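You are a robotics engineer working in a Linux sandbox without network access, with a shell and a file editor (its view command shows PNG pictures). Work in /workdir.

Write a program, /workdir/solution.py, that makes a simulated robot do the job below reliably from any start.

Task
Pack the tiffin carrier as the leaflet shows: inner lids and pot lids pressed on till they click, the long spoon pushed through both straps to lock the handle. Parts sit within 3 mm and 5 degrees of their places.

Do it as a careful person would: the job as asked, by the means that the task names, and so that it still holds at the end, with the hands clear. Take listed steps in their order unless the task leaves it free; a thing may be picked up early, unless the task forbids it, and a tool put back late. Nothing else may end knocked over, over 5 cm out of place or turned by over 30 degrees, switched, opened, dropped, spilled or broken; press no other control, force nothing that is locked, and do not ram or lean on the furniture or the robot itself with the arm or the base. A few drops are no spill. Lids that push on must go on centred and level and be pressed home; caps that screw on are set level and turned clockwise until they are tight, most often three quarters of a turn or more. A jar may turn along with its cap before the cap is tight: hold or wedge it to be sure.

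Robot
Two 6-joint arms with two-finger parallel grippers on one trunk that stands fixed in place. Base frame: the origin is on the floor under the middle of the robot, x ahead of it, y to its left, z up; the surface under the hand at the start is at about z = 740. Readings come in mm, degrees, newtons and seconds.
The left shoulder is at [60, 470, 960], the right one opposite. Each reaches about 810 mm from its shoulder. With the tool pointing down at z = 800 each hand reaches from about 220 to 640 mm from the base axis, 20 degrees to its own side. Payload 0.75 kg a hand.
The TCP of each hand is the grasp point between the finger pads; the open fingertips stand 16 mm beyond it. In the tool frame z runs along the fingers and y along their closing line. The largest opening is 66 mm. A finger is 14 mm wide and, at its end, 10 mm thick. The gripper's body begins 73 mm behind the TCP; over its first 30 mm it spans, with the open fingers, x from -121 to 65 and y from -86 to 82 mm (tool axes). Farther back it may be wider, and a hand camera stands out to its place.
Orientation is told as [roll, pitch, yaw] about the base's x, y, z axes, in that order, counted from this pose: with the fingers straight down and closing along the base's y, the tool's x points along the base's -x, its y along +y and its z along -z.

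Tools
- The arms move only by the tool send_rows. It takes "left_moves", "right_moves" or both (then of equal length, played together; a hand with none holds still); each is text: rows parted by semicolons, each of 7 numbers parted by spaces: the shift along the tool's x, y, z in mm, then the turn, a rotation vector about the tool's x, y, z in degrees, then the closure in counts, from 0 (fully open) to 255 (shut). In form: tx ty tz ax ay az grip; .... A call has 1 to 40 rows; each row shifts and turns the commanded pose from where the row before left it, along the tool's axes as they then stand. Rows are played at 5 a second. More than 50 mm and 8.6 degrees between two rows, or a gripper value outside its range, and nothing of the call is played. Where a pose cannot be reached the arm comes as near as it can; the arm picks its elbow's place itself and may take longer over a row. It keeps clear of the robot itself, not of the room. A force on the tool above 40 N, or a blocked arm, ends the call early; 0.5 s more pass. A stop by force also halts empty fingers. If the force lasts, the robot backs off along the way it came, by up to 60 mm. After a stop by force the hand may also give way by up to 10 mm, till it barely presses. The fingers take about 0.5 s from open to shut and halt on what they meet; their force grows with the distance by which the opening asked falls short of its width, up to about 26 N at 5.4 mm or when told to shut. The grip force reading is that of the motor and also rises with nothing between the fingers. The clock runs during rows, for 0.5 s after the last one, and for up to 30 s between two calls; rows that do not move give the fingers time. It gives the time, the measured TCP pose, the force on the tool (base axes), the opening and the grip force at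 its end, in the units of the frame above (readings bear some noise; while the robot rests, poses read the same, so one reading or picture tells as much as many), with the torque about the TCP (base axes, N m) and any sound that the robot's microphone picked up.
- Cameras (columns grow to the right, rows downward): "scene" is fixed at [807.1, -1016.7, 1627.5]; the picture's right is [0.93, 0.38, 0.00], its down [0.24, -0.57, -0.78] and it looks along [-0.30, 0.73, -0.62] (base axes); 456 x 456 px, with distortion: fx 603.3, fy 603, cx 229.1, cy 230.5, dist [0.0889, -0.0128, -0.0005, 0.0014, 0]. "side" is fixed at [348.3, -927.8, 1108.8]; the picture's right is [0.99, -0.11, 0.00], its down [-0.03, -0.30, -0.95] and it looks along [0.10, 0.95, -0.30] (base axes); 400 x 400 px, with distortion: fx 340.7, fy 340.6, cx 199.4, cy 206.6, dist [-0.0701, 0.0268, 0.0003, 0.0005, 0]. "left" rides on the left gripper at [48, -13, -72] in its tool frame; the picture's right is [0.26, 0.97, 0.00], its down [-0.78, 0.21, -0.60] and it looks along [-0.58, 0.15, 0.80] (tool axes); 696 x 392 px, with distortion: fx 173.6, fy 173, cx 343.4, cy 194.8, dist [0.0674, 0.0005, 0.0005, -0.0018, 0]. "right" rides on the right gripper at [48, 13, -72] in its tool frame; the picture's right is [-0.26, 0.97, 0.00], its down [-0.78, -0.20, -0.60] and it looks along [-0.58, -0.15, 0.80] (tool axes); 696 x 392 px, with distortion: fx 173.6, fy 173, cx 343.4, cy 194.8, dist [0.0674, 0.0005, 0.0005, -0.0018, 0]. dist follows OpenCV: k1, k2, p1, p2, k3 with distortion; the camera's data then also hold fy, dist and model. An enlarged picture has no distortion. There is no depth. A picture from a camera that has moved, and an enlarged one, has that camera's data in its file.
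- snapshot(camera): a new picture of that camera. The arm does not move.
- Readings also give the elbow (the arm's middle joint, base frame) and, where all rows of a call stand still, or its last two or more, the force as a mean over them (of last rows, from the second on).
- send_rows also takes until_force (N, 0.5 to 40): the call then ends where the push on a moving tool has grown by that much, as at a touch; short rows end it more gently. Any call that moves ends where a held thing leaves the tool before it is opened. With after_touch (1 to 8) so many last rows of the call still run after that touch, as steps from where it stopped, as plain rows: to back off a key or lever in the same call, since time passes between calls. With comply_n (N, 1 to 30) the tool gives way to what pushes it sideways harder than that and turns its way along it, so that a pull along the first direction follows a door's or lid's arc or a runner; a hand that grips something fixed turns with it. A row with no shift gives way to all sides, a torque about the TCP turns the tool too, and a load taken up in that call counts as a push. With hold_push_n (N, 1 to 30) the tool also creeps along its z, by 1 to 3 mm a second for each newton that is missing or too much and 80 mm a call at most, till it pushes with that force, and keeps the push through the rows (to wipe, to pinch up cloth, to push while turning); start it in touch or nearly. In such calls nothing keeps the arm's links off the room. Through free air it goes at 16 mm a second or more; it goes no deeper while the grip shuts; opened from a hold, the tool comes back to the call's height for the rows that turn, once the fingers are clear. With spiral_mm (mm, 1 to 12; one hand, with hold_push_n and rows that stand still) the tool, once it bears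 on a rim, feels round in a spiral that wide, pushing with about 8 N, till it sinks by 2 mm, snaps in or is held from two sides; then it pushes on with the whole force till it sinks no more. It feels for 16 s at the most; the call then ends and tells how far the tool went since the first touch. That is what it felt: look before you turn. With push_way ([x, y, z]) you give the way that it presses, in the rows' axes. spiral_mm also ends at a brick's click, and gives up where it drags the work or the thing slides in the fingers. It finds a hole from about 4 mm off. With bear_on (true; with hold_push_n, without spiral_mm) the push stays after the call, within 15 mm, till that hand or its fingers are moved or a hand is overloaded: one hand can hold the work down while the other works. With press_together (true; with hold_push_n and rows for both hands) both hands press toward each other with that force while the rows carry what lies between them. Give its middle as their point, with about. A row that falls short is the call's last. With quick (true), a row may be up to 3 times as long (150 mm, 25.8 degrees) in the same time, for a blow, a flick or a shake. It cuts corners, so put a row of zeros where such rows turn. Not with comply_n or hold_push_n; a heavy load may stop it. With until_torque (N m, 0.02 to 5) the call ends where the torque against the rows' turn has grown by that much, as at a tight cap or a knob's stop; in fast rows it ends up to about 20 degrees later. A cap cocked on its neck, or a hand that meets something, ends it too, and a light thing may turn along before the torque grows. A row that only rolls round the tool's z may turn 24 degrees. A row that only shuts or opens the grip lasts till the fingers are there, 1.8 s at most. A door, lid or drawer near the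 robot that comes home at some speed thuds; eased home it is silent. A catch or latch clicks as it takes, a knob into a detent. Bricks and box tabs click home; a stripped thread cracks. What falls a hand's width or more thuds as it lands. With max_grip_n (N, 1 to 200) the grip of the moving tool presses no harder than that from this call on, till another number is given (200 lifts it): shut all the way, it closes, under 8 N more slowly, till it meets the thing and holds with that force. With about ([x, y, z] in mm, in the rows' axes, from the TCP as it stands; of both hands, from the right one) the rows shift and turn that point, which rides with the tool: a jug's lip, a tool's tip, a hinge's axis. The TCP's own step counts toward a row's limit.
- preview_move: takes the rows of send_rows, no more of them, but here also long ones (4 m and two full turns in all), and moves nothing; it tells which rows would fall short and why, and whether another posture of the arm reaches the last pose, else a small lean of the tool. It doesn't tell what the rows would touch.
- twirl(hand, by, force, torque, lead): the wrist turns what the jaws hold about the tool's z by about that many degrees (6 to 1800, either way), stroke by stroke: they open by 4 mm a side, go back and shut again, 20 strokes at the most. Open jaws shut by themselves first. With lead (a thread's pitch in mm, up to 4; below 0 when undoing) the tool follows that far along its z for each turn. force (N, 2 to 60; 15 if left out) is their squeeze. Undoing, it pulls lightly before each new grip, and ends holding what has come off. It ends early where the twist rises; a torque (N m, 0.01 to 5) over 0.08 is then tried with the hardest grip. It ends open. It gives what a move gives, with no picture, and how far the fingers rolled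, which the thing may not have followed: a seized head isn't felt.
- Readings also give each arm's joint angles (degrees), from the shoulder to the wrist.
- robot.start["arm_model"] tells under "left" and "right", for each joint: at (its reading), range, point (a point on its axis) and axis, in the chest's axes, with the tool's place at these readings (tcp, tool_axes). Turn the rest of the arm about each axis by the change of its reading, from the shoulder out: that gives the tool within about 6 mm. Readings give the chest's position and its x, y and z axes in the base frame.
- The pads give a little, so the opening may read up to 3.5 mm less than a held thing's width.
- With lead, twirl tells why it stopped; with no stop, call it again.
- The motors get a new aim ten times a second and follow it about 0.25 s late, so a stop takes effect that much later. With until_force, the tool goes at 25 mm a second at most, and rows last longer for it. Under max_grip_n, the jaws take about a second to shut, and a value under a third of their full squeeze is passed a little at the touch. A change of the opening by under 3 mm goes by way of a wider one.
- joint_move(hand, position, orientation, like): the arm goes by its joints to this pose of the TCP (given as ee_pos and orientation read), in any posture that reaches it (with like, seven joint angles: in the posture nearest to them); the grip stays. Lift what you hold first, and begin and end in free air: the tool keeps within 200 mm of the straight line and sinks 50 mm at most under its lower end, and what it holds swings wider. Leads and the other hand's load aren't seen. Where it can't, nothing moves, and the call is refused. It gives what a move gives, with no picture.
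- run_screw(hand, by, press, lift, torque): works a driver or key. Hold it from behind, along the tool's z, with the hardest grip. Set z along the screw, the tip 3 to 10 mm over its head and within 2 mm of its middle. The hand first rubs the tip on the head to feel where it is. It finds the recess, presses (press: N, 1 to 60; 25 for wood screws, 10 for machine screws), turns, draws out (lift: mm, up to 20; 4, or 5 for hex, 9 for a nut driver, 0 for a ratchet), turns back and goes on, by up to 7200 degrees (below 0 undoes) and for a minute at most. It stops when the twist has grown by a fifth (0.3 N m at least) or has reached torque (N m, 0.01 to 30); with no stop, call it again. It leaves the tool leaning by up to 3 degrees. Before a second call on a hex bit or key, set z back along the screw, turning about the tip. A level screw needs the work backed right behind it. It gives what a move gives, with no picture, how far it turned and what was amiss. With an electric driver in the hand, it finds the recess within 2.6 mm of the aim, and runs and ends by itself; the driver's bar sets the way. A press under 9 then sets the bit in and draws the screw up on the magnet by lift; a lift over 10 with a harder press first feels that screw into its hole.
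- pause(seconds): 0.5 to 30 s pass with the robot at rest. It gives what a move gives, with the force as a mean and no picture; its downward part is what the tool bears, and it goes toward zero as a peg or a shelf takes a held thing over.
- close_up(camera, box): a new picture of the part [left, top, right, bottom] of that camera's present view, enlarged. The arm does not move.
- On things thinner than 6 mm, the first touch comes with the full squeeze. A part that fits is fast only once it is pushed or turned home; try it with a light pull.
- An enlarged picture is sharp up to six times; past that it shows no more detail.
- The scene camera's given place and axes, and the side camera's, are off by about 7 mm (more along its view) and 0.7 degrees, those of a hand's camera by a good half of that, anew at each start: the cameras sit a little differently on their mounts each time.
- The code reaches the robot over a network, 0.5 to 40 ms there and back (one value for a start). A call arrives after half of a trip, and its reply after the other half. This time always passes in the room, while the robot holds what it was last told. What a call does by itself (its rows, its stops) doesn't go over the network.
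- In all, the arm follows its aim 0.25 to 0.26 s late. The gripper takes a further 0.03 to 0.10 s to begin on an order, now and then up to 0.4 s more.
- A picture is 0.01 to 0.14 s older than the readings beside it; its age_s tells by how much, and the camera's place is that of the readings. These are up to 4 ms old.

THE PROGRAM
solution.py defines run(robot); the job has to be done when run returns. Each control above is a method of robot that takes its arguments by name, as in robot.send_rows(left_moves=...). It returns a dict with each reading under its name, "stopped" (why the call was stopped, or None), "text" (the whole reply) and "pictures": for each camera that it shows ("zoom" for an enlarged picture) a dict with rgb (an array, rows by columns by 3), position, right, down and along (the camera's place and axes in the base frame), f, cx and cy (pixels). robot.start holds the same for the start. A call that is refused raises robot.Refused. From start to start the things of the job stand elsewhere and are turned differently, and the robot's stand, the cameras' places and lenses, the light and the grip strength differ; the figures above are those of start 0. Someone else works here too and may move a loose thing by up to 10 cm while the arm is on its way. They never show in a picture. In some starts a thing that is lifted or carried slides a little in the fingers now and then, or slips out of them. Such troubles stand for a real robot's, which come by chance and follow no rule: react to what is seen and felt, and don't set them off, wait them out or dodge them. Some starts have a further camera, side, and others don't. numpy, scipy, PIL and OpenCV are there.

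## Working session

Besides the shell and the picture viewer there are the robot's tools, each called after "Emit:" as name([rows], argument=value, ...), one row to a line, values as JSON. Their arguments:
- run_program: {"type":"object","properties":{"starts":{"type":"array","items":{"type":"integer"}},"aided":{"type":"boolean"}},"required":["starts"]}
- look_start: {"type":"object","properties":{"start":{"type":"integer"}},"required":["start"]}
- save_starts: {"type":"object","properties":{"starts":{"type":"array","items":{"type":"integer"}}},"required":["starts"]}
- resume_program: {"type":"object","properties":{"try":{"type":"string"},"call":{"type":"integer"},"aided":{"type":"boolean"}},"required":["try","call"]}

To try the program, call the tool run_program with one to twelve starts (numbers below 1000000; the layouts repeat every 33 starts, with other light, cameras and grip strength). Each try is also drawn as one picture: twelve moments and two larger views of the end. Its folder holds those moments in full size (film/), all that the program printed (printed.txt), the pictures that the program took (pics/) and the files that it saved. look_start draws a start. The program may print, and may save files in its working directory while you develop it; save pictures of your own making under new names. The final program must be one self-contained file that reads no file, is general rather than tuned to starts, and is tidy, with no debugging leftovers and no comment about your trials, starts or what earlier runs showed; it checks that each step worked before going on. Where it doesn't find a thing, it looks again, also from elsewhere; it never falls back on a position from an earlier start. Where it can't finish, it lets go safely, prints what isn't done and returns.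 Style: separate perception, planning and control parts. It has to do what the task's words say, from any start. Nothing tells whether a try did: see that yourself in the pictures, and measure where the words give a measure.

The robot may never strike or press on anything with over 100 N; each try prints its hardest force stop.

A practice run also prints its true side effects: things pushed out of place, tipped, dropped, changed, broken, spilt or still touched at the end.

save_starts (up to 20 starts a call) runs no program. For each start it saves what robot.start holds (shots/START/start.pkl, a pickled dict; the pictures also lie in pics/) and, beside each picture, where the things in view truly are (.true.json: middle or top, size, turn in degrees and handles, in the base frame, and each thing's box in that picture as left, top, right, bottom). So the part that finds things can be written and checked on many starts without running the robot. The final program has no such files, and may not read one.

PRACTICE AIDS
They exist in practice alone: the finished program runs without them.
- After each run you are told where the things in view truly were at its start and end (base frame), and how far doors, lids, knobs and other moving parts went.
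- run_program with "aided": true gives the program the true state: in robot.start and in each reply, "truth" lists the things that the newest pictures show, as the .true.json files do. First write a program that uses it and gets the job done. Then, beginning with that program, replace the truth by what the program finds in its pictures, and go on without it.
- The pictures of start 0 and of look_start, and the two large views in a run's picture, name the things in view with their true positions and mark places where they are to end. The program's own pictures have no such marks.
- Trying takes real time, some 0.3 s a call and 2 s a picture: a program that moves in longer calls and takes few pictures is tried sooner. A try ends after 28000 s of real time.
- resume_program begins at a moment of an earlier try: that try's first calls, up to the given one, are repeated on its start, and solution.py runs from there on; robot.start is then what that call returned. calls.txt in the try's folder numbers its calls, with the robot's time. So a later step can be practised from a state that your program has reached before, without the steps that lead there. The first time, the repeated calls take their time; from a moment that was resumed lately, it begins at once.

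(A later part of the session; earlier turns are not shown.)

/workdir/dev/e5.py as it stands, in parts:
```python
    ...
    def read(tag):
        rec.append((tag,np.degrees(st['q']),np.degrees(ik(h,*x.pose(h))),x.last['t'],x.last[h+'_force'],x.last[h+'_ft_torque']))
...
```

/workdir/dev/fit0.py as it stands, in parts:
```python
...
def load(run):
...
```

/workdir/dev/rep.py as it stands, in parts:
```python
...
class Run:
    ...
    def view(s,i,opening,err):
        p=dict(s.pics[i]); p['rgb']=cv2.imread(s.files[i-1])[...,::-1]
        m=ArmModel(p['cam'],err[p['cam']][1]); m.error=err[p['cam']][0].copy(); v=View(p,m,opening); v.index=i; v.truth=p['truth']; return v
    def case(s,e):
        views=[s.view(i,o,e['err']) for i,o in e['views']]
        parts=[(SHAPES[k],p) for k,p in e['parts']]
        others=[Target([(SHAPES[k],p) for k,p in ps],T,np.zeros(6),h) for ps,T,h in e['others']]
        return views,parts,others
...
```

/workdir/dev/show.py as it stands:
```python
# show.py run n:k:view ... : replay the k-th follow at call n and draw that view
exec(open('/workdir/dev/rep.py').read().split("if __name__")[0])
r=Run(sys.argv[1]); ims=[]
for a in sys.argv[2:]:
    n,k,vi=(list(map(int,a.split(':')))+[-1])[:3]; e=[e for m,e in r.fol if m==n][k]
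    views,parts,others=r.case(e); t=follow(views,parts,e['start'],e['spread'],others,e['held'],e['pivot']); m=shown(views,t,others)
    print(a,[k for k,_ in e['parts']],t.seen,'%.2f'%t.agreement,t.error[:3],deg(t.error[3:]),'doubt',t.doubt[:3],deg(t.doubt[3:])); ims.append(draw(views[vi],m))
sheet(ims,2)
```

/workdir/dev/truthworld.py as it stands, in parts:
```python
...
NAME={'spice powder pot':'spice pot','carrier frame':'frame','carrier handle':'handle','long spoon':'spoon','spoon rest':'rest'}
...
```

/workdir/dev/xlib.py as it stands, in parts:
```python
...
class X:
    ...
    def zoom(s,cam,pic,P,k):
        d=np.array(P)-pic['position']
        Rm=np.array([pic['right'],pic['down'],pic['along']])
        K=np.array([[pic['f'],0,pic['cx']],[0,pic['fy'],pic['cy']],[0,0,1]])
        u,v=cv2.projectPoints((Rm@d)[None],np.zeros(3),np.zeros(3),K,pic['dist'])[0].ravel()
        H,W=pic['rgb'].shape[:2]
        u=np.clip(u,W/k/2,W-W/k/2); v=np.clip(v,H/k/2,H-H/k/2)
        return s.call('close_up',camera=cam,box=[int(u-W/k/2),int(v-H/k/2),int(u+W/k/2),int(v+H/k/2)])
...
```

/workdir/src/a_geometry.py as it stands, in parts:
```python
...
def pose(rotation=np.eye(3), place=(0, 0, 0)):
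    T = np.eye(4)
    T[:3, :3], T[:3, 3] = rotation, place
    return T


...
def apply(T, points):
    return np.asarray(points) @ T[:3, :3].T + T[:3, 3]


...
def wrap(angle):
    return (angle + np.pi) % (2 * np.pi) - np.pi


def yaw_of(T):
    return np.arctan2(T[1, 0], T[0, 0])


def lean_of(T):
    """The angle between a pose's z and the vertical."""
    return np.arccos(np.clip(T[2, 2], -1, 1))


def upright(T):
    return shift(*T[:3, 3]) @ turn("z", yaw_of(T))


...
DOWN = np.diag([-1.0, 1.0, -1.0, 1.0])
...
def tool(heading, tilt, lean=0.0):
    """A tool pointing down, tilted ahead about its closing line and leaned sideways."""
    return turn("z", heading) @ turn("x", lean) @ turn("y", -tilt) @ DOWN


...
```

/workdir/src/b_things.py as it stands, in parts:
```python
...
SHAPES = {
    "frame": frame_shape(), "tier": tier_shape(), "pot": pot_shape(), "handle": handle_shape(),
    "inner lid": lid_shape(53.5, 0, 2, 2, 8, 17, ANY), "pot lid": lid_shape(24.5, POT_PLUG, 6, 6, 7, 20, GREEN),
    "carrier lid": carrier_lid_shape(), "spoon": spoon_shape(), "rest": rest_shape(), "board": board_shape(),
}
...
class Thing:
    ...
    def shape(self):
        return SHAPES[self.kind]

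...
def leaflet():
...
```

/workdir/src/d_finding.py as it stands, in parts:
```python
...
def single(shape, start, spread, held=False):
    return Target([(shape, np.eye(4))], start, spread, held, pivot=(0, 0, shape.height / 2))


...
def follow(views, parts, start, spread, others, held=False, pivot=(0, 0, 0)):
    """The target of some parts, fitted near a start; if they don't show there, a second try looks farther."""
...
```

View /workdir/runs/023_start18/film.png

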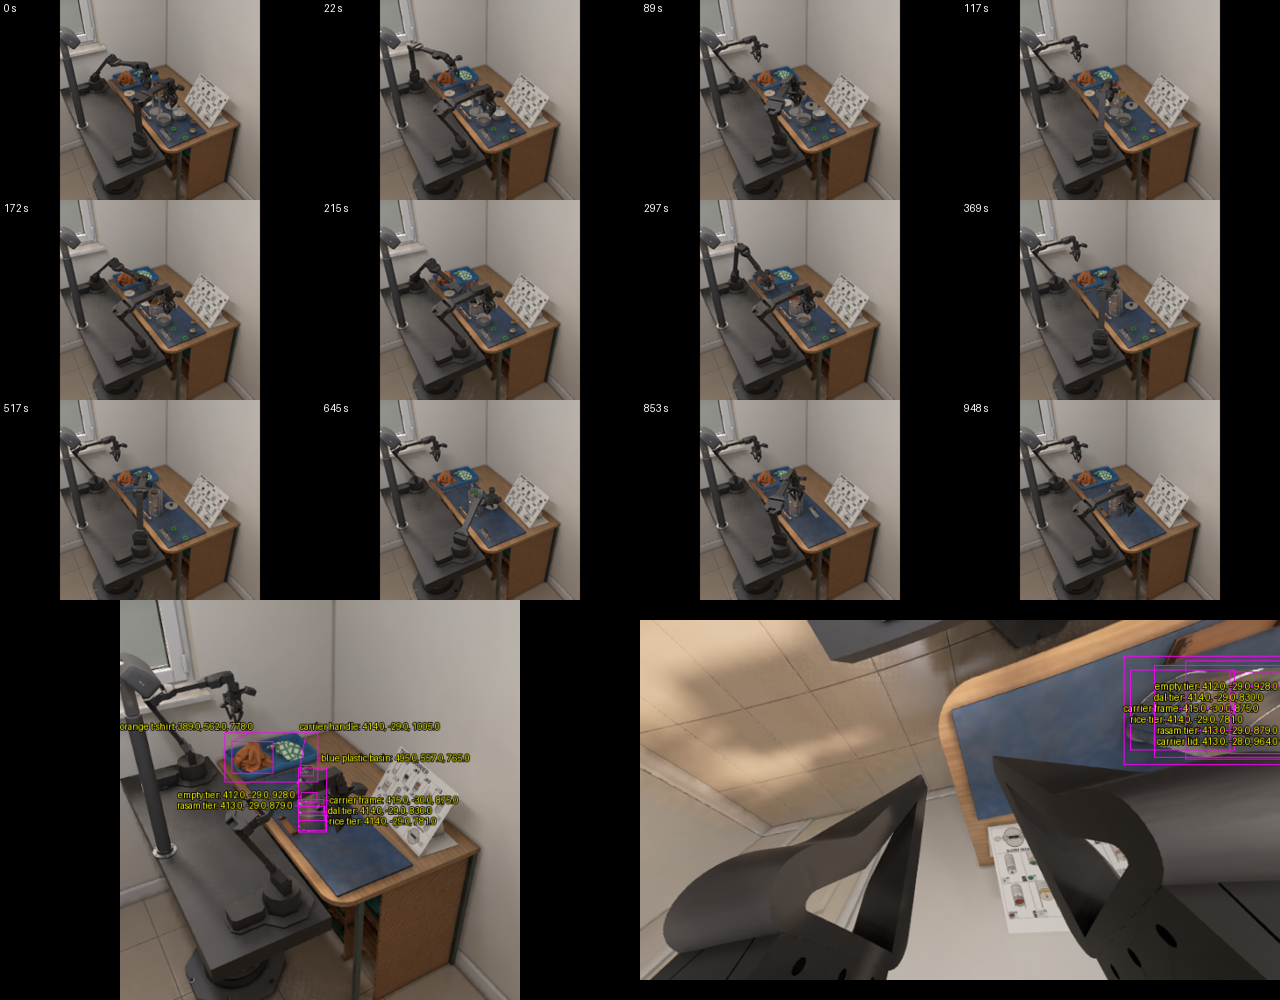

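```bash
cd /workdir; cat dev/truthworld.py | head -30; cat > dev/ev.py <<'E'
# ev.py runs... : error of (thing - carrier seat) at hovers and inspections, for variants of the carrier fit
exec(open('/workdir/dev/rep.py').read().split("if __name__")[0])
STEP={s.name:s for s in leaflet()}
def true_of(tr,name,kind,near):
    c=[t for t in tr if NAME.get(t['name'],t['name']) in (name,kind)]
    if not c: return None
    t=min(c,key=lambda t:norm(np.array(t['centre'])[:2]-near[:2])+abs(t['centre'][2]-near[2])); return t
def cases(r):
    for (n,a),(m,b) in zip(r.fol[:-1],r.fol[1:]):
        if n!=m or a['views']!=b['views'] or len(a['views'])!=2: continue
        if a['held'] and b['parts'][0][0]=='frame': yield n,'hover',a,b
        elif a['parts'][0][0]=='frame' and not b['held'] and b['parts'][0][0]==STEP[b['step']].kind: yield n,'look',b,a
def variants(r,c):
    views,parts,others=r.case(c); out={}
    out['all']=follow(views,parts,c['start'],c['spread'],others,False,c['pivot'])
    oth=others+[single(s,c['start']@p,np.zeros(6)) for s,p in parts[1:]]
    out['frame']=follow(views,parts[:1],out['all'].pose() if out['all'].found else c['start'],c['spread'],oth,False,c['pivot'])
    return out
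if __name__=='__main__':
  rows=[]
  for name in sys.argv[1:]:
    r=Run(name)
    for n,what,h,c in cases(r):
        st=STEP[h['step']]
        if st.kind in('handle','spoon') or h['out'] is None: continue
        views=[r.view(i,o,h['err']) for i,o in h['views']]; tr=views[0].truth+views[1].truth
        T=views[0].tool()@h['out'] if h['held'] else h['out']; mid=apply(T,[0,0,SHAPES[st.kind].height/2])
        if norm((mid-(c['start']@st.seat)[:3,3])[:2])>8: continue
        a=true_of(tr,st.name,st.kind,mid); f=true_of(tr,'frame','frame',mid)
        if not a or not f: continue
        true=np.array(a['centre'])-[*f['centre'][:2],750]; row=dict(run=name,n=n,what=what,kind=st.kind,step=st.name,side=views[0].model.side,true=true,heading=deg(yaw_of(views[0].tool()@DOWN)),tilt=deg(lean_of(views[0].tool()@DOWN)))
        for k,t in variants(r,c).items():
            F=t.pose(); local=apply(inv(F),mid); row[k]=(upright(F)[:3,:3]@local-true) if t.found else np.full(3,np.nan); row[k+'n']=t.seen; row[k+'lean']=deg(F[:2,2]); row[k+'yaw']=deg(wrap(2*(yaw_of(F)-rad(f['yaw'])))/2)
        rows.append(row)
  pickle.dump(rows,open('/tmp/ev.pkl','wb'))
  for what in('hover','look'):
    for st in STEP:
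        R=[x for x in rows if x['what']==what and x['step']==st]
        if R: print(what,st[:14].ljust(14),len(R),*[' %s %s sd %s miss %d n %d'%(k,np.nanmean([x[k] for x in R],0),np.nanstd([x[k] for x in R],0),sum(np.isnan(x[k][0]) for x in R),np.mean([x[k+'n'] for x in R])) for k in('all','frame')])
E
time OMP_NUM_THREADS=1 python3 dev/ev.py 023_start0 023_start18 023_start3 023_start4 023_start10 023_start16 022_start0 022_start3 022_start4 022_start18 2>&1 | tail -30
```

```text
KIND={'carrier frame':'frame','carrier handle':'handle','long spoon':'spoon','spoon rest':'rest','inner lid':'inner lid','pot lid':'pot lid','carrier lid':'carrier lid'}
NAME={'spice powder pot':'spice pot','carrier frame':'frame','carrier handle':'handle','long spoon':'spoon','spoon rest':'rest'}
def true_pose(t,board):
    n=t['name']; k=KIND.get(n) or n.split()[-1]; c=np.array(t['centre'],float); T=turn('z',rad(t.get('yaw',0)))
    if k=='spoon': return k,shift(*c)@T
    if t.get('tilt'):
        d=(c[:2]-board[:2]); e=np.abs(d)-[175,430]; i=e.argmax(); o=np.zeros(3); o[i]=np.sign(d[i])
        T=twist(np.r_[0,0,0,np.cross([0,0,1],o)*rad(t['tilt'])])@T
    return k,shift(*c)@T@shift(z=-SHAPES[k].height/2)
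def true_things(truth):
    b=([t for t in truth if t['name']=='blue board']+[dict(centre=[460,20,745],yaw=-90)])[0]; board=np.array(b['centre']); out=[]
    for t in truth:
        if t is b or not (t['name'] in KIND or t['name'].split()[-1] in ('tier','pot')): continue
        k,T=true_pose(t,board); out.append(Thing(NAME.get(t['name'],t['name']),k,T))
    return out,shift(*board[:2],750)@turn('z',rad(b['yaw']))
/workdir/dev/ev.py:39: RuntimeWarning: Mean of empty slice
  if R: print(what,st[:14].ljust(14),len(R),*[' %s %s sd %s miss %d n %d'%(k,np.nanmean([x[k] for x in R],0),np.nanstd([x[k] for x in R],0),sum(np.isnan(x[k][0]) for x in R),np.mean([x[k+'n'] for x in R])) for k in('all','frame')])
numpy/lib/_nanfunctions_impl.py:2015: RuntimeWarning: Degrees of freedom <= 0 for slice.
  var = nanvar(a, axis=axis, dtype=dtype, out=out, ddof=ddof,
hover rice tier      10  all [0.  0.1 0.9] sd [0.8 0.4 1.8] miss 0 n 96  frame [0.1 0.1 0.4] sd [0.8 0.4 2. ] miss 0 n 96
hover dal tier       1  all [ 0.1 -0.6  0.8] sd [0. 0. 0.] miss 0 n 244  frame [-0.  -0.6  0.6] sd [0. 0. 0.] miss 0 n 134
hover dal tier's inn 1  all [-1.2  0.6  1.1] sd [0. 0. 0.] miss 0 n 212  frame [-1.2  0.8  1.1] sd [0. 0. 0.] miss 0 n 47
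hover rasam tier     1  all [-2.  -0.3  1.2] sd [0. 0. 0.] miss 0 n 263  frame [-2.1 -0.3  1.1] sd [0. 0. 0.] miss 0 n 125
hover rasam tier's i 1  all [ 0.2 -0.6  0.9] sd [0. 0. 0.] miss 0 n 324  frame [ 0.6 -0.4  0.8] sd [0. 0. 0.] miss 0 n 76
hover empty tier     1  all [-1.4  0.   0.6] sd [0. 0. 0.] miss 0 n 295  frame [-1.3  0.1 -0.4] sd [0. 0. 0.] miss 0 n 103
hover cashew pot     1  all [-0.2  0.8  0.7] sd [0. 0. 0.] miss 0 n 227  frame [nan nan nan] sd [nan nan nan] miss 1 n 5
hover spice pot      1  all [ 0.4 -0.8  0.5] sd [0. 0. 0.] miss 0 n 227  frame [nan nan nan] sd [nan nan nan] miss 1 n 0
hover cashew pot's l 2  all [ 2.8 -0.9  0.1] sd [0.2 0.4 0. ] miss 0 n 216  frame [nan nan nan] sd [nan nan nan] miss 2 n 3
hover spice pot's li 1  all [ 2.3 -0.7  0.8] sd [0. 0. 0.] miss 0 n 152  frame [nan nan nan] sd [nan nan nan] miss 1 n 1
hover carrier lid    1  all [ 2.2 -0.1  1.2] sd [0. 0. 0.] miss 0 n 172  frame [-0.8 -1.   2. ] sd [0. 0. 0.] miss 0 n 84
look rice tier      10  all [0.3 0.1 1.2] sd [0.6 0.7 1.1] miss 0 n 124  frame [0.4 0.1 0.9] sd [0.6 0.7 1.5] miss 0 n 123
look dal tier       1  all [-0.1  0.1  1.3] sd [0. 0. 0.] miss 0 n 163  frame [-0.2  0.1  0.7] sd [0. 0. 0.] miss 0 n 109
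look rasam tier     1  all [-1.3 -0.1  2. ] sd [0. 0. 0.] miss 0 n 223  frame [-1.4 -0.1  1.7] sd [0. 0. 0.] miss 0 n 147
look empty tier     1  all [-0.5  0.3  0.6] sd [0. 0. 0.] miss 0 n 246  frame [-0.3  0.4 -0.2] sd [0. 0. 0.] miss 0 n 148
look cashew pot     1  all [0.1 0.2 0.6] sd [0. 0. 0.] miss 0 n 245  frame [ 0.2 -0.   0.8] sd [0. 0. 0.] miss 0 n 47
look spice pot      1  all [ 2.7 -0.1  0.8] sd [0. 0. 0.] miss 0 n 263  frame [nan nan nan] sd [nan nan nan] miss 1 n 1
look cashew pot's l 1  all [ 2.9 -1.3 -0.6] sd [0. 0. 0.] miss 0 n 249  frame [-0.1 -2.4 -0.1] sd [0. 0. 0.] miss 0 n 26
look spice pot's li 1  all [ 3.4 -0.6  0.7] sd [0. 0. 0.] miss 0 n 192  frame [nan nan nan] sd [nan nan nan] miss 1 n 5
real	0m18.449s
user	0m17.819s
sys	0m0.883s
```

```bash
cd /workdir; python3 - <<'E'
s=open('dev/ev.py').read()
s=s.replace("b['parts'][0][0]=='frame'","isc(b)").replace("a['parts'][0][0]=='frame'","isc(a)").replace("def cases(r):","def isc(e): return any(k=='frame' for k,_ in e['parts'])\ndef cases(r):")
s=s.replace("views,parts,others=r.case(c); out={}","views,parts,others=r.case(c); out={}; parts.sort(key=lambda p:p[0] is not SHAPES['frame'])")
s=s.replace("import","import",1).replace("STEP={","import warnings; warnings.simplefilter('ignore')\nSTEP={")
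open('dev/ev.py','w').write(s)
E
time OMP_NUM_THREADS=1 python3 dev/ev.py 023_start0 023_start18 023_start3 023_start4 023_start10 023_start16 022_start0 022_start3 022_start4 022_start18 2>&1 | tail -30
```

```text
hover rice tier      10  all [0.  0.1 0.9] sd [0.8 0.4 1.8] miss 0 n 96  frame [0.1 0.1 0.4] sd [0.8 0.4 2. ] miss 0 n 96
hover dal tier       10  all [-0.2  0.   1.1] sd [0.9 0.5 1. ] miss 0 n 182  frame [-0.3  0.   0.8] sd [0.7 0.5 1.1] miss 0 n 97
hover dal tier's inn 11  all [0.2 0.4 1.2] sd [1.1 0.5 0.4] miss 0 n 202  frame [-1.3  1.   1. ] sd [0.1 0.8 0.6] miss 8 n 16
hover rasam tier     10  all [1.  0.2 1.5] sd [1.4 1.  1.3] miss 0 n 226  frame [0.8 0.1 1.2] sd [1.1 0.7 1.1] miss 0 n 85
hover rasam tier's i 10  all [ 0.8 -0.1  0.9] sd [0.8 0.6 0.7] miss 0 n 218  frame [ 0.7 -0.4  0.5] sd [0.8 0.4 0.7] miss 5 n 30
hover empty tier     13  all [ 0.9 -0.   1.1] sd [1.2 0.6 1.4] miss 0 n 265  frame [ 0.5 -0.   1. ] sd [1.2 0.6 1.3] miss 0 n 101
hover cashew pot     9  all [1.  0.4 0.8] sd [0.9 0.6 0.5] miss 0 n 153  frame [1.8 1.2 1.4] sd [0. 0. 0.] miss 8 n 6
hover spice pot      11  all [ 0.5 -0.7  1.5] sd [1.1 0.7 1.5] miss 0 n 197  frame [-0.8 -0.3  3.7] sd [0.7 0.5 0.9] miss 8 n 16
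hover cashew pot's l 17  all [ 2.  -0.7  0.1] sd [0.7 0.8 0.3] miss 0 n 191  frame [nan nan nan] sd [nan nan nan] miss 17 n 4
hover spice pot's li 19  all [ 2.  -0.2  0.5] sd [0.8 0.7 0.3] miss 0 n 120  frame [nan nan nan] sd [nan nan nan] miss 19 n 1
hover carrier lid    8  all [ 1.  -0.6  1.4] sd [0.9 0.7 1.8] miss 0 n 117  frame [ 0.1 -0.8  0.9] sd [0.5 0.7 1.1] miss 0 n 66
look rice tier      10  all [0.3 0.1 1.2] sd [0.6 0.7 1.1] miss 0 n 124  frame [0.4 0.1 0.9] sd [0.6 0.7 1.5] miss 0 n 123
look dal tier       10  all [ 0.3 -0.1  1. ] sd [0.5 0.2 1.3] miss 0 n 159  frame [ 0.2 -0.1  0.4] sd [0.5 0.2 1.1] miss 0 n 113
look rasam tier     11  all [ 0.5 -0.2  1. ] sd [0.8 0.5 1.1] miss 0 n 181  frame [ 0.2 -0.2  0.9] sd [0.7 0.5 1.1] miss 0 n 114
look empty tier     18  all [-0.   0.3  0.9] sd [1.2 1.  1. ] miss 0 n 211  frame [-0.2  0.1  0.7] sd [1.1 0.9 1.3] miss 0 n 114
look cashew pot     9  all [1.4 0.2 0.3] sd [1.  0.8 0.2] miss 0 n 206  frame [0.7 0.5 0.5] sd [0.6 0.8 0.5] miss 1 n 36
look spice pot      13  all [ 1.3 -0.5  0.5] sd [0.9 0.8 0.5] miss 0 n 263  frame [ 0.8 -0.   0.4] sd [0.4 0.5 0.4] miss 8 n 28
look cashew pot's l 10  all [ 1.9 -0.5  0.2] sd [0.9 0.8 0.3] miss 0 n 226  frame [ 0.4 -0.9  0.7] sd [0.4 1.2 0.6] miss 7 n 17
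look spice pot's li 10  all [ 1.9 -0.2  0.5] sd [1.1 0.7 0.6] miss 0 n 169  frame [nan nan nan] sd [nan nan nan] miss 10 n 9
look carrier lid    8  all [-0.  -0.8  0.5] sd [1.1 0.9 1. ] miss 1 n 149  frame [-0.3 -0.6  0.5] sd [1.  0.7 1.7] miss 0 n 80
real	1m43.675s
user	1m41.187s
sys	0m4.675s
```

```bash
cd /workdir; python3 - <<'E'
import pickle,numpy as np
np.set_printoptions(precision=1,suppress=True,linewidth=200)
R=pickle.load(open('/tmp/ev.pkl','rb'))
for x in R:
    if x['what']=='look' and x['run'] in('023_start3','023_start10','023_start18') and x['kind']!='inner lid' and x['step'][:3] not in ('ric','dal'): print(x['run'][4:],x['n'],x['step'],x['side'][0],'h%.0f t%.0f'%(x['heading'],x['tilt']),x['all'],x['frame'],x['framen'],'lean',x['alllean'],'yaw %.1f'%x['allyaw'])
E
```

```text
start18 186 rasam tier l h-41 t29 [ 0.2 -0.6  1.4] [ 0.2 -0.5  1.1] 83 lean [0.1 0.4] yaw -0.4
start18 261 empty tier r h112 t8 [-0.9  0.8  1. ] [-1.3  0.7  1.1] 129 lean [-0.1  0.2] yaw 0.3
start18 268 empty tier r h69 t16 [ 0.4 -0.1  0.4] [0.2 0.1 0.3] 90 lean [-0.2  0.1] yaw -1.3
start18 286 empty tier r h70 t15 [ 0.6 -0.2  0.9] [ 1.  -0.2  0.9] 62 lean [-0.3  0.2] yaw -1.4
start18 321 cashew pot r h5 t20 [ 2.2 -1.1  0.5] [nan nan nan] 16 lean [0.1 0.2] yaw -0.0
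start18 361 spice pot r h57 t19 [ 1.  -1.3  0.1] [nan nan nan] 7 lean [0.  0.2] yaw -1.5
start18 400 cashew pot's lid r h-33 t29 [ 2.  -1.4  0.5] [nan nan nan] 7 lean [-0.2 -0.2] yaw -2.5
start18 445 spice pot's lid r h67 t21 [ 2.2 -0.6  0.3] [nan nan nan] 19 lean [-0.1  0.3] yaw -1.7
start18 485 carrier lid r h16 t40 [ 1.2 -2.1 -1.6] [ 1.2 -1.9 -3.6] 42 lean [-0. -0.] yaw -2.5
start3 204 rasam tier l h-93 t8 [ 0.7 -0.1 -1.1] [ 0.2 -0.2 -1. ] 129 lean [-0.1 -0.2] yaw 0.2
start3 211 rasam tier l h-41 t22 [1.7 0.7 0.5] [1.4 0.6 0.5] 100 lean [ 0.  -0.1] yaw 0.3
start3 281 empty tier r h91 t16 [1.  0.6 0.2] [ 0.8  0.6 -0.5] 113 lean [-0.  -0.1] yaw 0.9
start3 321 cashew pot r h37 t17 [2.9 1.3 0.4] [2.2 1.2 0.7] 45 lean [-0.6 -0.1] yaw 3.0
start3 356 spice pot r h100 t27 [2.3 0.6 0.6] [nan nan nan] 0 lean [-0.   0.1] yaw 3.6
start3 418 cashew pot's lid l h-66 t29 [3.  0.9 0.3] [nan nan nan] 8 lean [-0.2 -0.3] yaw 2.8
start3 457 spice pot's lid r h72 t29 [3.3 1.1 0.4] [nan nan nan] 19 lean [-0.1  0.2] yaw 3.3
start3 498 carrier lid l h-15 t41 [nan nan nan] [-0.8 -0.1  0.9] 72 lean [ 0.2 -0.2] yaw -1.4
start3 505 carrier lid l h-75 t22 [-0.3  0.4  0.7] [0.1 0.3 1. ] 116 lean [-0.5 -0.1] yaw 0.3
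start3 523 carrier lid l h-74 t22 [0.6 0.  0.4] [0.2 0.1 0.8] 99 lean [ 0.2 -0.4] yaw 0.9
start10 306 rasam tier l h-42 t40 [0.7 0.7 1. ] [0.5 0.6 0.8] 109 lean [0.1 0.1] yaw -0.8
start10 376 empty tier r h80 t16 [2.  0.1 2.4] [1.8 0.2 3.7] 64 lean [-0.8 -0.1] yaw -1.6
start10 411 cashew pot r h20 t23 [3.  0.9 0.3] [0.8 1.8 1.1] 52 lean [-0.1  0. ] yaw 1.5
start10 456 spice pot r h52 t22 [2.1 0.1 0.3] [-0.   0.4  0.8] 25 lean [0.  0.2] yaw 0.4
start10 494 cashew pot's lid r h-22 t30 [ 2.9 -0.1  0.4] [ 0.9 -0.9  0.9] 36 lean [-0.1 -0.3] yaw -1.4
start10 539 spice pot's lid r h69 t29 [2.7 0.8 0.3] [nan nan nan] 17 lean [-0.1  0.2] yaw -2.4
```

```bash
cd /workdir; python3 dev/show.py 023_start3 281:0:0 281:0:1 321:0:1 356:0:1 457:0:0 457:0:1
```

```text
281:0:0 ['tier', 'tier', 'tier', 'inner lid', 'inner lid', 'frame'] 189 0.84 [-0.5 -0.1  1.2] [-0.   0.1  0.7] doubt [0.1 0.4 1.6] [0.2 0.1 0.6]
281:0:1 ['tier', 'tier', 'tier', 'inner lid', 'inner lid', 'frame'] 189 0.84 [-0.5 -0.1  1.2] [-0.   0.1  0.7] doubt [0.1 0.4 1.6] [0.2 0.1 0.6]
321:0:1 ['tier', 'tier', 'tier', 'tier', 'inner lid', 'inner lid', 'frame'] 277 0.87 [-0.7 -0.3  1.4] [ 0.6  0.  -0.7] doubt [0.1 0.1 0.3] [0.1 0.1 0.3]
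356:0:1 ['tier', 'tier', 'tier', 'tier', 'inner lid', 'inner lid', 'frame', 'pot'] 199 0.99 [-0.1  0.4  1.7] [ 0.  -0.1 -0.6] doubt [0.2 0.2 0.2] [0.3 0.3 0.5]
457:0:0 ['tier', 'tier', 'tier', 'tier', 'inner lid', 'inner lid', 'frame', 'pot lid', 'pot'] 180 0.91 [-0.1  0.2  1.6] [ 0.1 -0.2  0.3] doubt [0.2 0.2 0.2] [0.3 0.2 0.4]
457:0:1 ['tier', 'tier', 'tier', 'tier', 'inner lid', 'inner lid', 'frame', 'pot lid', 'pot'] 180 0.91 [-0.1  0.2  1.6] [ 0.1 -0.2  0.3] doubt [0.2 0.2 0.2] [0.3 0.2 0.4]
```

View /tmp/m.png

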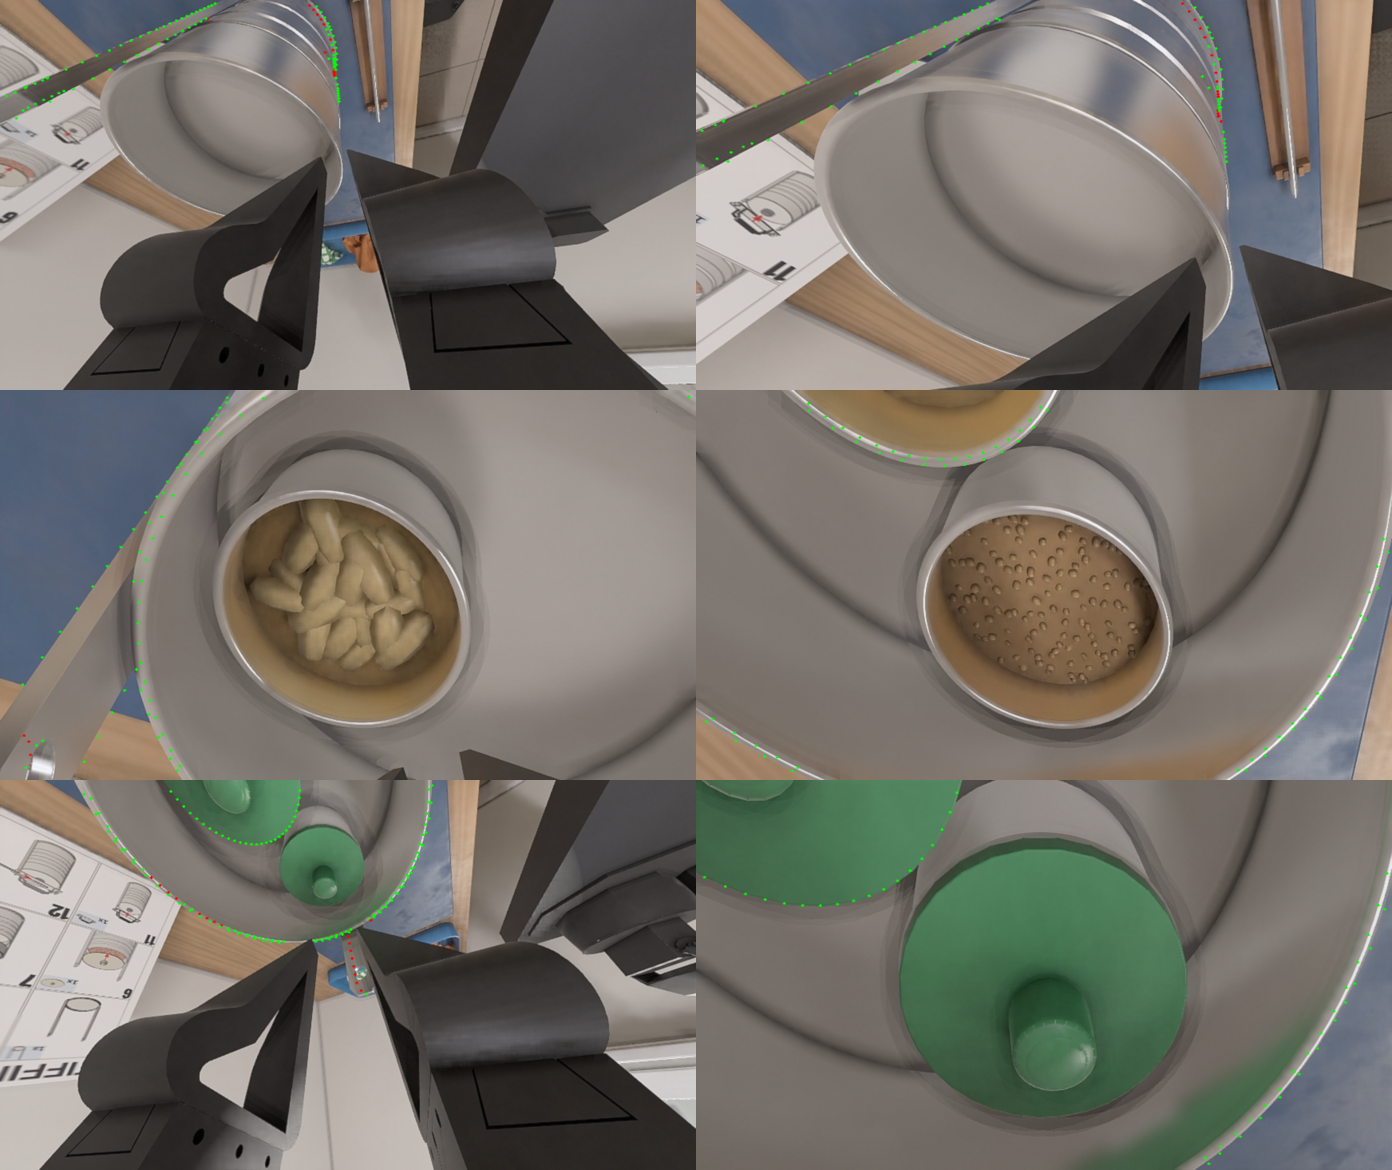

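```bash
cd /workdir
python3 - <<'E'
import pickle,glob,numpy as np
np.set_printoptions(precision=2,suppress=True,linewidth=200)
P=[]
for f in sorted(glob.glob('shots/*/start.pkl')):
    s=pickle.load(open(f,'rb')); p=s['pictures']['scene']; P.append(np.r_[p['position'],p['along'],p['f'],p['rgb'].shape[:2],'side' in s['pictures']])
P=np.array(P); print(len(P)); print(P.min(0)); print(P.max(0)); print(P.mean(0)); print(p.keys())
E
cat > solution.py <<'E'
import numpy as np, pickle
def run(robot):
    p=robot.start['pictures']['scene']; out=[]
    fr=[t for t in robot.start['truth'] if t['name']=='carrier frame'][0]['centre']
    for pt,h in (([fr[0],fr[1],950],38),([fr[0],fr[1],790],38),([fr[0],fr[1],860],70)):
        d=np.array(pt)-p['position']; u=p['cx']+p['f']*(d@p['right'])/(d@p['along']); v=p['cy']+p['f']*(d@p['down'])/(d@p['along'])
        r=robot.close_up(camera='scene',box=[int(u-h),int(v-h),int(u+h),int(v+h)]); z=r['pictures']['zoom']; print(z['rgb'].shape,z['f'],z['cx'],z['cy'],z.get('age_s'))
E
```

```text
33
[ -564.9  -1662.4   1421.7     -0.41    -0.53    -0.89   345.3    456.     456.       1.  ]
[ 874.2   654.   2269.7     0.61    0.8    -0.55  603.3   456.    456.      1.  ]
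[ 323.84 -643.21 1717.45    0.05    0.46   -0.73  484.58  456.    456.      1.  ]
dict_keys(['position', 'right', 'down', 'along', 'f', 'cx', 'cy', 'fy', 'dist', 'model', 'age_s', 'rgb'])
```

Emit:
run_program(starts=[3,10], aided=true)

```text
start 3: the program ran to its end; ended at 0 s after 3 calls; force stops 0; side effects: none; picture: runs/024_start3/film.png
truly, at the start (base frame, mm): carrier frame middle [415.0, 20.0, 875.0], turned -90.0 degrees; rice tier middle [550.0, -140.0, 777.0], turned -90.0 degrees; dal tier middle [550.0, 180.0, 777.0], turned -90.0 degrees; rasam tier middle [587.0, 319.0, 777.0], turned 86.0 degrees; empty tier middle [400.0, -140.0, 777.0], turned -90.0 degrees; spice powder pot middle [515.0, -255.0, 762.0], turned -90.0 degrees; cashew pot middle [517.0, -325.0, 762.0], turned 111.0 degrees; carrier lid middle [570.0, 20.0, 764.0], turned -90.0 degrees; carrier handle middle [335.0, -280.0, 777.0], turned -90.0 degrees; long spoon middle [312.0, 28.0, 768.0], turned -90.0 degrees; inner lid middle [400.0, 180.0, 758.0], turned -90.0 degrees; inner lid middle [337.0, 393.0, 758.0], turned 172.0 degrees; pot lid middle [425.0, -335.0, 760.0], turned -90.0 degrees; pot lid middle [425.0, -255.0, 760.0], turned -90.0 degrees; spoon rest middle [312.0, 45.0, 760.0], turned -90.0 degrees; blue board middle [460.0, 20.0, 745.0], turned -90.0 degrees
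truly, at the end (base frame, mm): carrier frame middle [415.0, 20.0, 875.0], turned -90.0 degrees; rice tier middle [550.0, -140.0, 777.0], turned -90.0 degrees; dal tier middle [550.0, 180.0, 777.0], turned -90.0 degrees; rasam tier middle [587.0, 319.0, 777.0], turned 86.0 degrees; empty tier middle [400.0, -140.0, 777.0], turned -90.0 degrees; spice powder pot middle [515.0, -255.0, 762.0], turned -90.0 degrees; cashew pot middle [517.0, -325.0, 762.0], turned 111.0 degrees; carrier lid middle [570.0, 20.0, 764.0], turned -90.0 degrees; carrier handle middle [335.0, -280.0, 777.0], turned -90.0 degrees; long spoon middle [312.0, 28.0, 768.0], turned -90.0 degrees; inner lid middle [400.0, 180.0, 758.0], turned -90.0 degrees; inner lid middle [337.0, 393.0, 758.0], turned 172.0 degrees; pot lid middle [425.0, -335.0, 760.0], turned -90.0 degrees; pot lid middle [425.0, -255.0, 760.0], turned -90.0 degrees; spoon rest middle [312.0, 45.0, 760.0], turned -90.0 degrees; blue board middle [460.0, 20.0, 745.0], turned -90.0 degrees
(456, 456, 3) 2802.3 144.7 584.0 0.12
(456, 456, 3) 2802.3 156.7 303.0 0.073
(456, 456, 3) 1524.2 186.2 330.1 0.093

start 10: the program ran to its end; ended at 0 s after 3 calls; force stops 0; side effects: none; picture: runs/024_start10/film.png
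truly, at the start (base frame, mm): carrier frame middle [465.0, -30.0, 875.0], turned -90.0 degrees; rice tier middle [616.0, -194.0, 777.0], turned -77.0 degrees; dal tier middle [590.0, 129.0, 777.0], turned 163.0 degrees; rasam tier middle [663.0, 293.0, 777.0], turned -5.0 degrees; empty tier middle [450.0, -190.0, 777.0], turned -90.0 degrees; spice powder pot middle [589.0, -307.0, 762.0], turned 173.0 degrees; cashew pot middle [560.0, -474.0, 758.0], turned -128.0 degrees; carrier lid middle [626.0, -37.0, 764.0], turned -169.0 degrees; carrier handle middle [338.0, -323.0, 777.0], turned 106.0 degrees; long spoon middle [362.0, -22.0, 768.0], turned -90.0 degrees; inner lid middle [450.0, 130.0, 758.0], turned -90.0 degrees; inner lid middle [449.0, 319.0, 758.0], turned 55.0 degrees; pot lid middle [478.0, -399.0, 760.0], turned -160.0 degrees; pot lid middle [475.0, -305.0, 760.0], turned -90.0 degrees; spoon rest middle [362.0, -5.0, 760.0], turned -90.0 degrees; blue board middle [510.0, -30.0, 745.0], turned -90.0 degrees
truly, at the end (base frame, mm): carrier frame middle [465.0, -30.0, 875.0], turned -90.0 degrees; rice tier middle [616.0, -194.0, 777.0], turned -77.0 degrees; dal tier middle [590.0, 129.0, 777.0], turned 163.0 degrees; rasam tier middle [663.0, 293.0, 777.0], turned -5.0 degrees; empty tier middle [450.0, -190.0, 777.0], turned -90.0 degrees; spice powder pot middle [589.0, -307.0, 762.0], turned 173.0 degrees; cashew pot middle [560.0, -474.0, 758.0], turned -128.0 degrees; carrier lid middle [626.0, -37.0, 764.0], turned -169.0 degrees; carrier handle middle [338.0, -323.0, 777.0], turned 106.0 degrees; long spoon middle [362.0, -22.0, 768.0], turned -90.0 degrees; inner lid middle [450.0, 130.0, 758.0], turned -90.0 degrees; inner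 lid middle [449.0, 319.0, 758.0], turned 55.0 degrees; pot lid middle [478.0, -399.0, 760.0], turned -160.0 degrees; pot lid middle [475.0, -305.0, 760.0], turned -90.0 degrees; spoon rest middle [362.0, -5.0, 760.0], turned -90.0 degrees; blue board middle [510.0, -30.0, 745.0], turned -90.0 degrees
(456, 456, 3) 3620.4 396.6 338.6 0.098
(456, 456, 3) 3620.4 390.3 81.0 0.108
(456, 456, 3) 1966.3 316.1 206.7 0.108
```

```bash
cd /workdir; python3 - <<'E'
import cv2,glob,numpy as np,pickle
ims=[cv2.imread(f) for s in (3,10) for f in sorted(glob.glob(f'runs/024_start{s}/pics/*zoom.png'))[:2]]
cv2.imwrite('/tmp/m.png',cv2.resize(np.hstack(ims),None,fx=.75,fy=.75,interpolation=cv2.INTER_AREA))
np.set_printoptions(precision=0,suppress=True,linewidth=200)
out=[]
for s in range(33):
    p=pickle.load(open(f'shots/{s}/start.pkl','rb'))['pictures']['scene']; d=np.array(p['position'])-[440,20,950]; r=np.linalg.norm(d)
    out.append('%d:az%.0f el%.0f %.2f'%(s,np.degrees(np.arctan2(d[1],d[0])),np.degrees(np.arcsin(d[2]/r)),r/6/p['f']))
print(' | '.join(out))
E
```

```text
0:az-71 el32 0.36 | 1:az-110 el39 0.34 | 2:az-54 el40 0.37 | 3:az-74 el50 0.33 | 4:az-90 el34 0.36 | 5:az-111 el37 0.60 | 6:az-48 el57 0.36 | 7:az-100 el49 0.41 | 8:az-122 el48 0.43 | 9:az-114 el33 0.61 | 10:az-133 el33 0.49 | 11:az121 el46 0.38 | 12:az-64 el43 0.37 | 13:az-76 el52 0.37 | 14:az-124 el47 0.49 | 15:az-130 el51 0.38 | 16:az-66 el43 0.46 | 17:az-133 el32 0.47 | 18:az-118 el33 0.62 | 19:az-132 el49 0.38 | 20:az-75 el34 0.35 | 21:az-62 el41 0.45 | 22:az-102 el30 0.34 | 23:az-82 el38 0.38 | 24:az59 el55 0.34 | 25:az-58 el42 0.37 | 26:az-66 el44 0.38 | 27:az-106 el33 0.30 | 28:az101 el52 0.42 | 29:az-111 el34 0.37 | 30:az55 el47 0.32 | 31:az-66 el45 0.39 | 32:az-104 el30 0.36
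```

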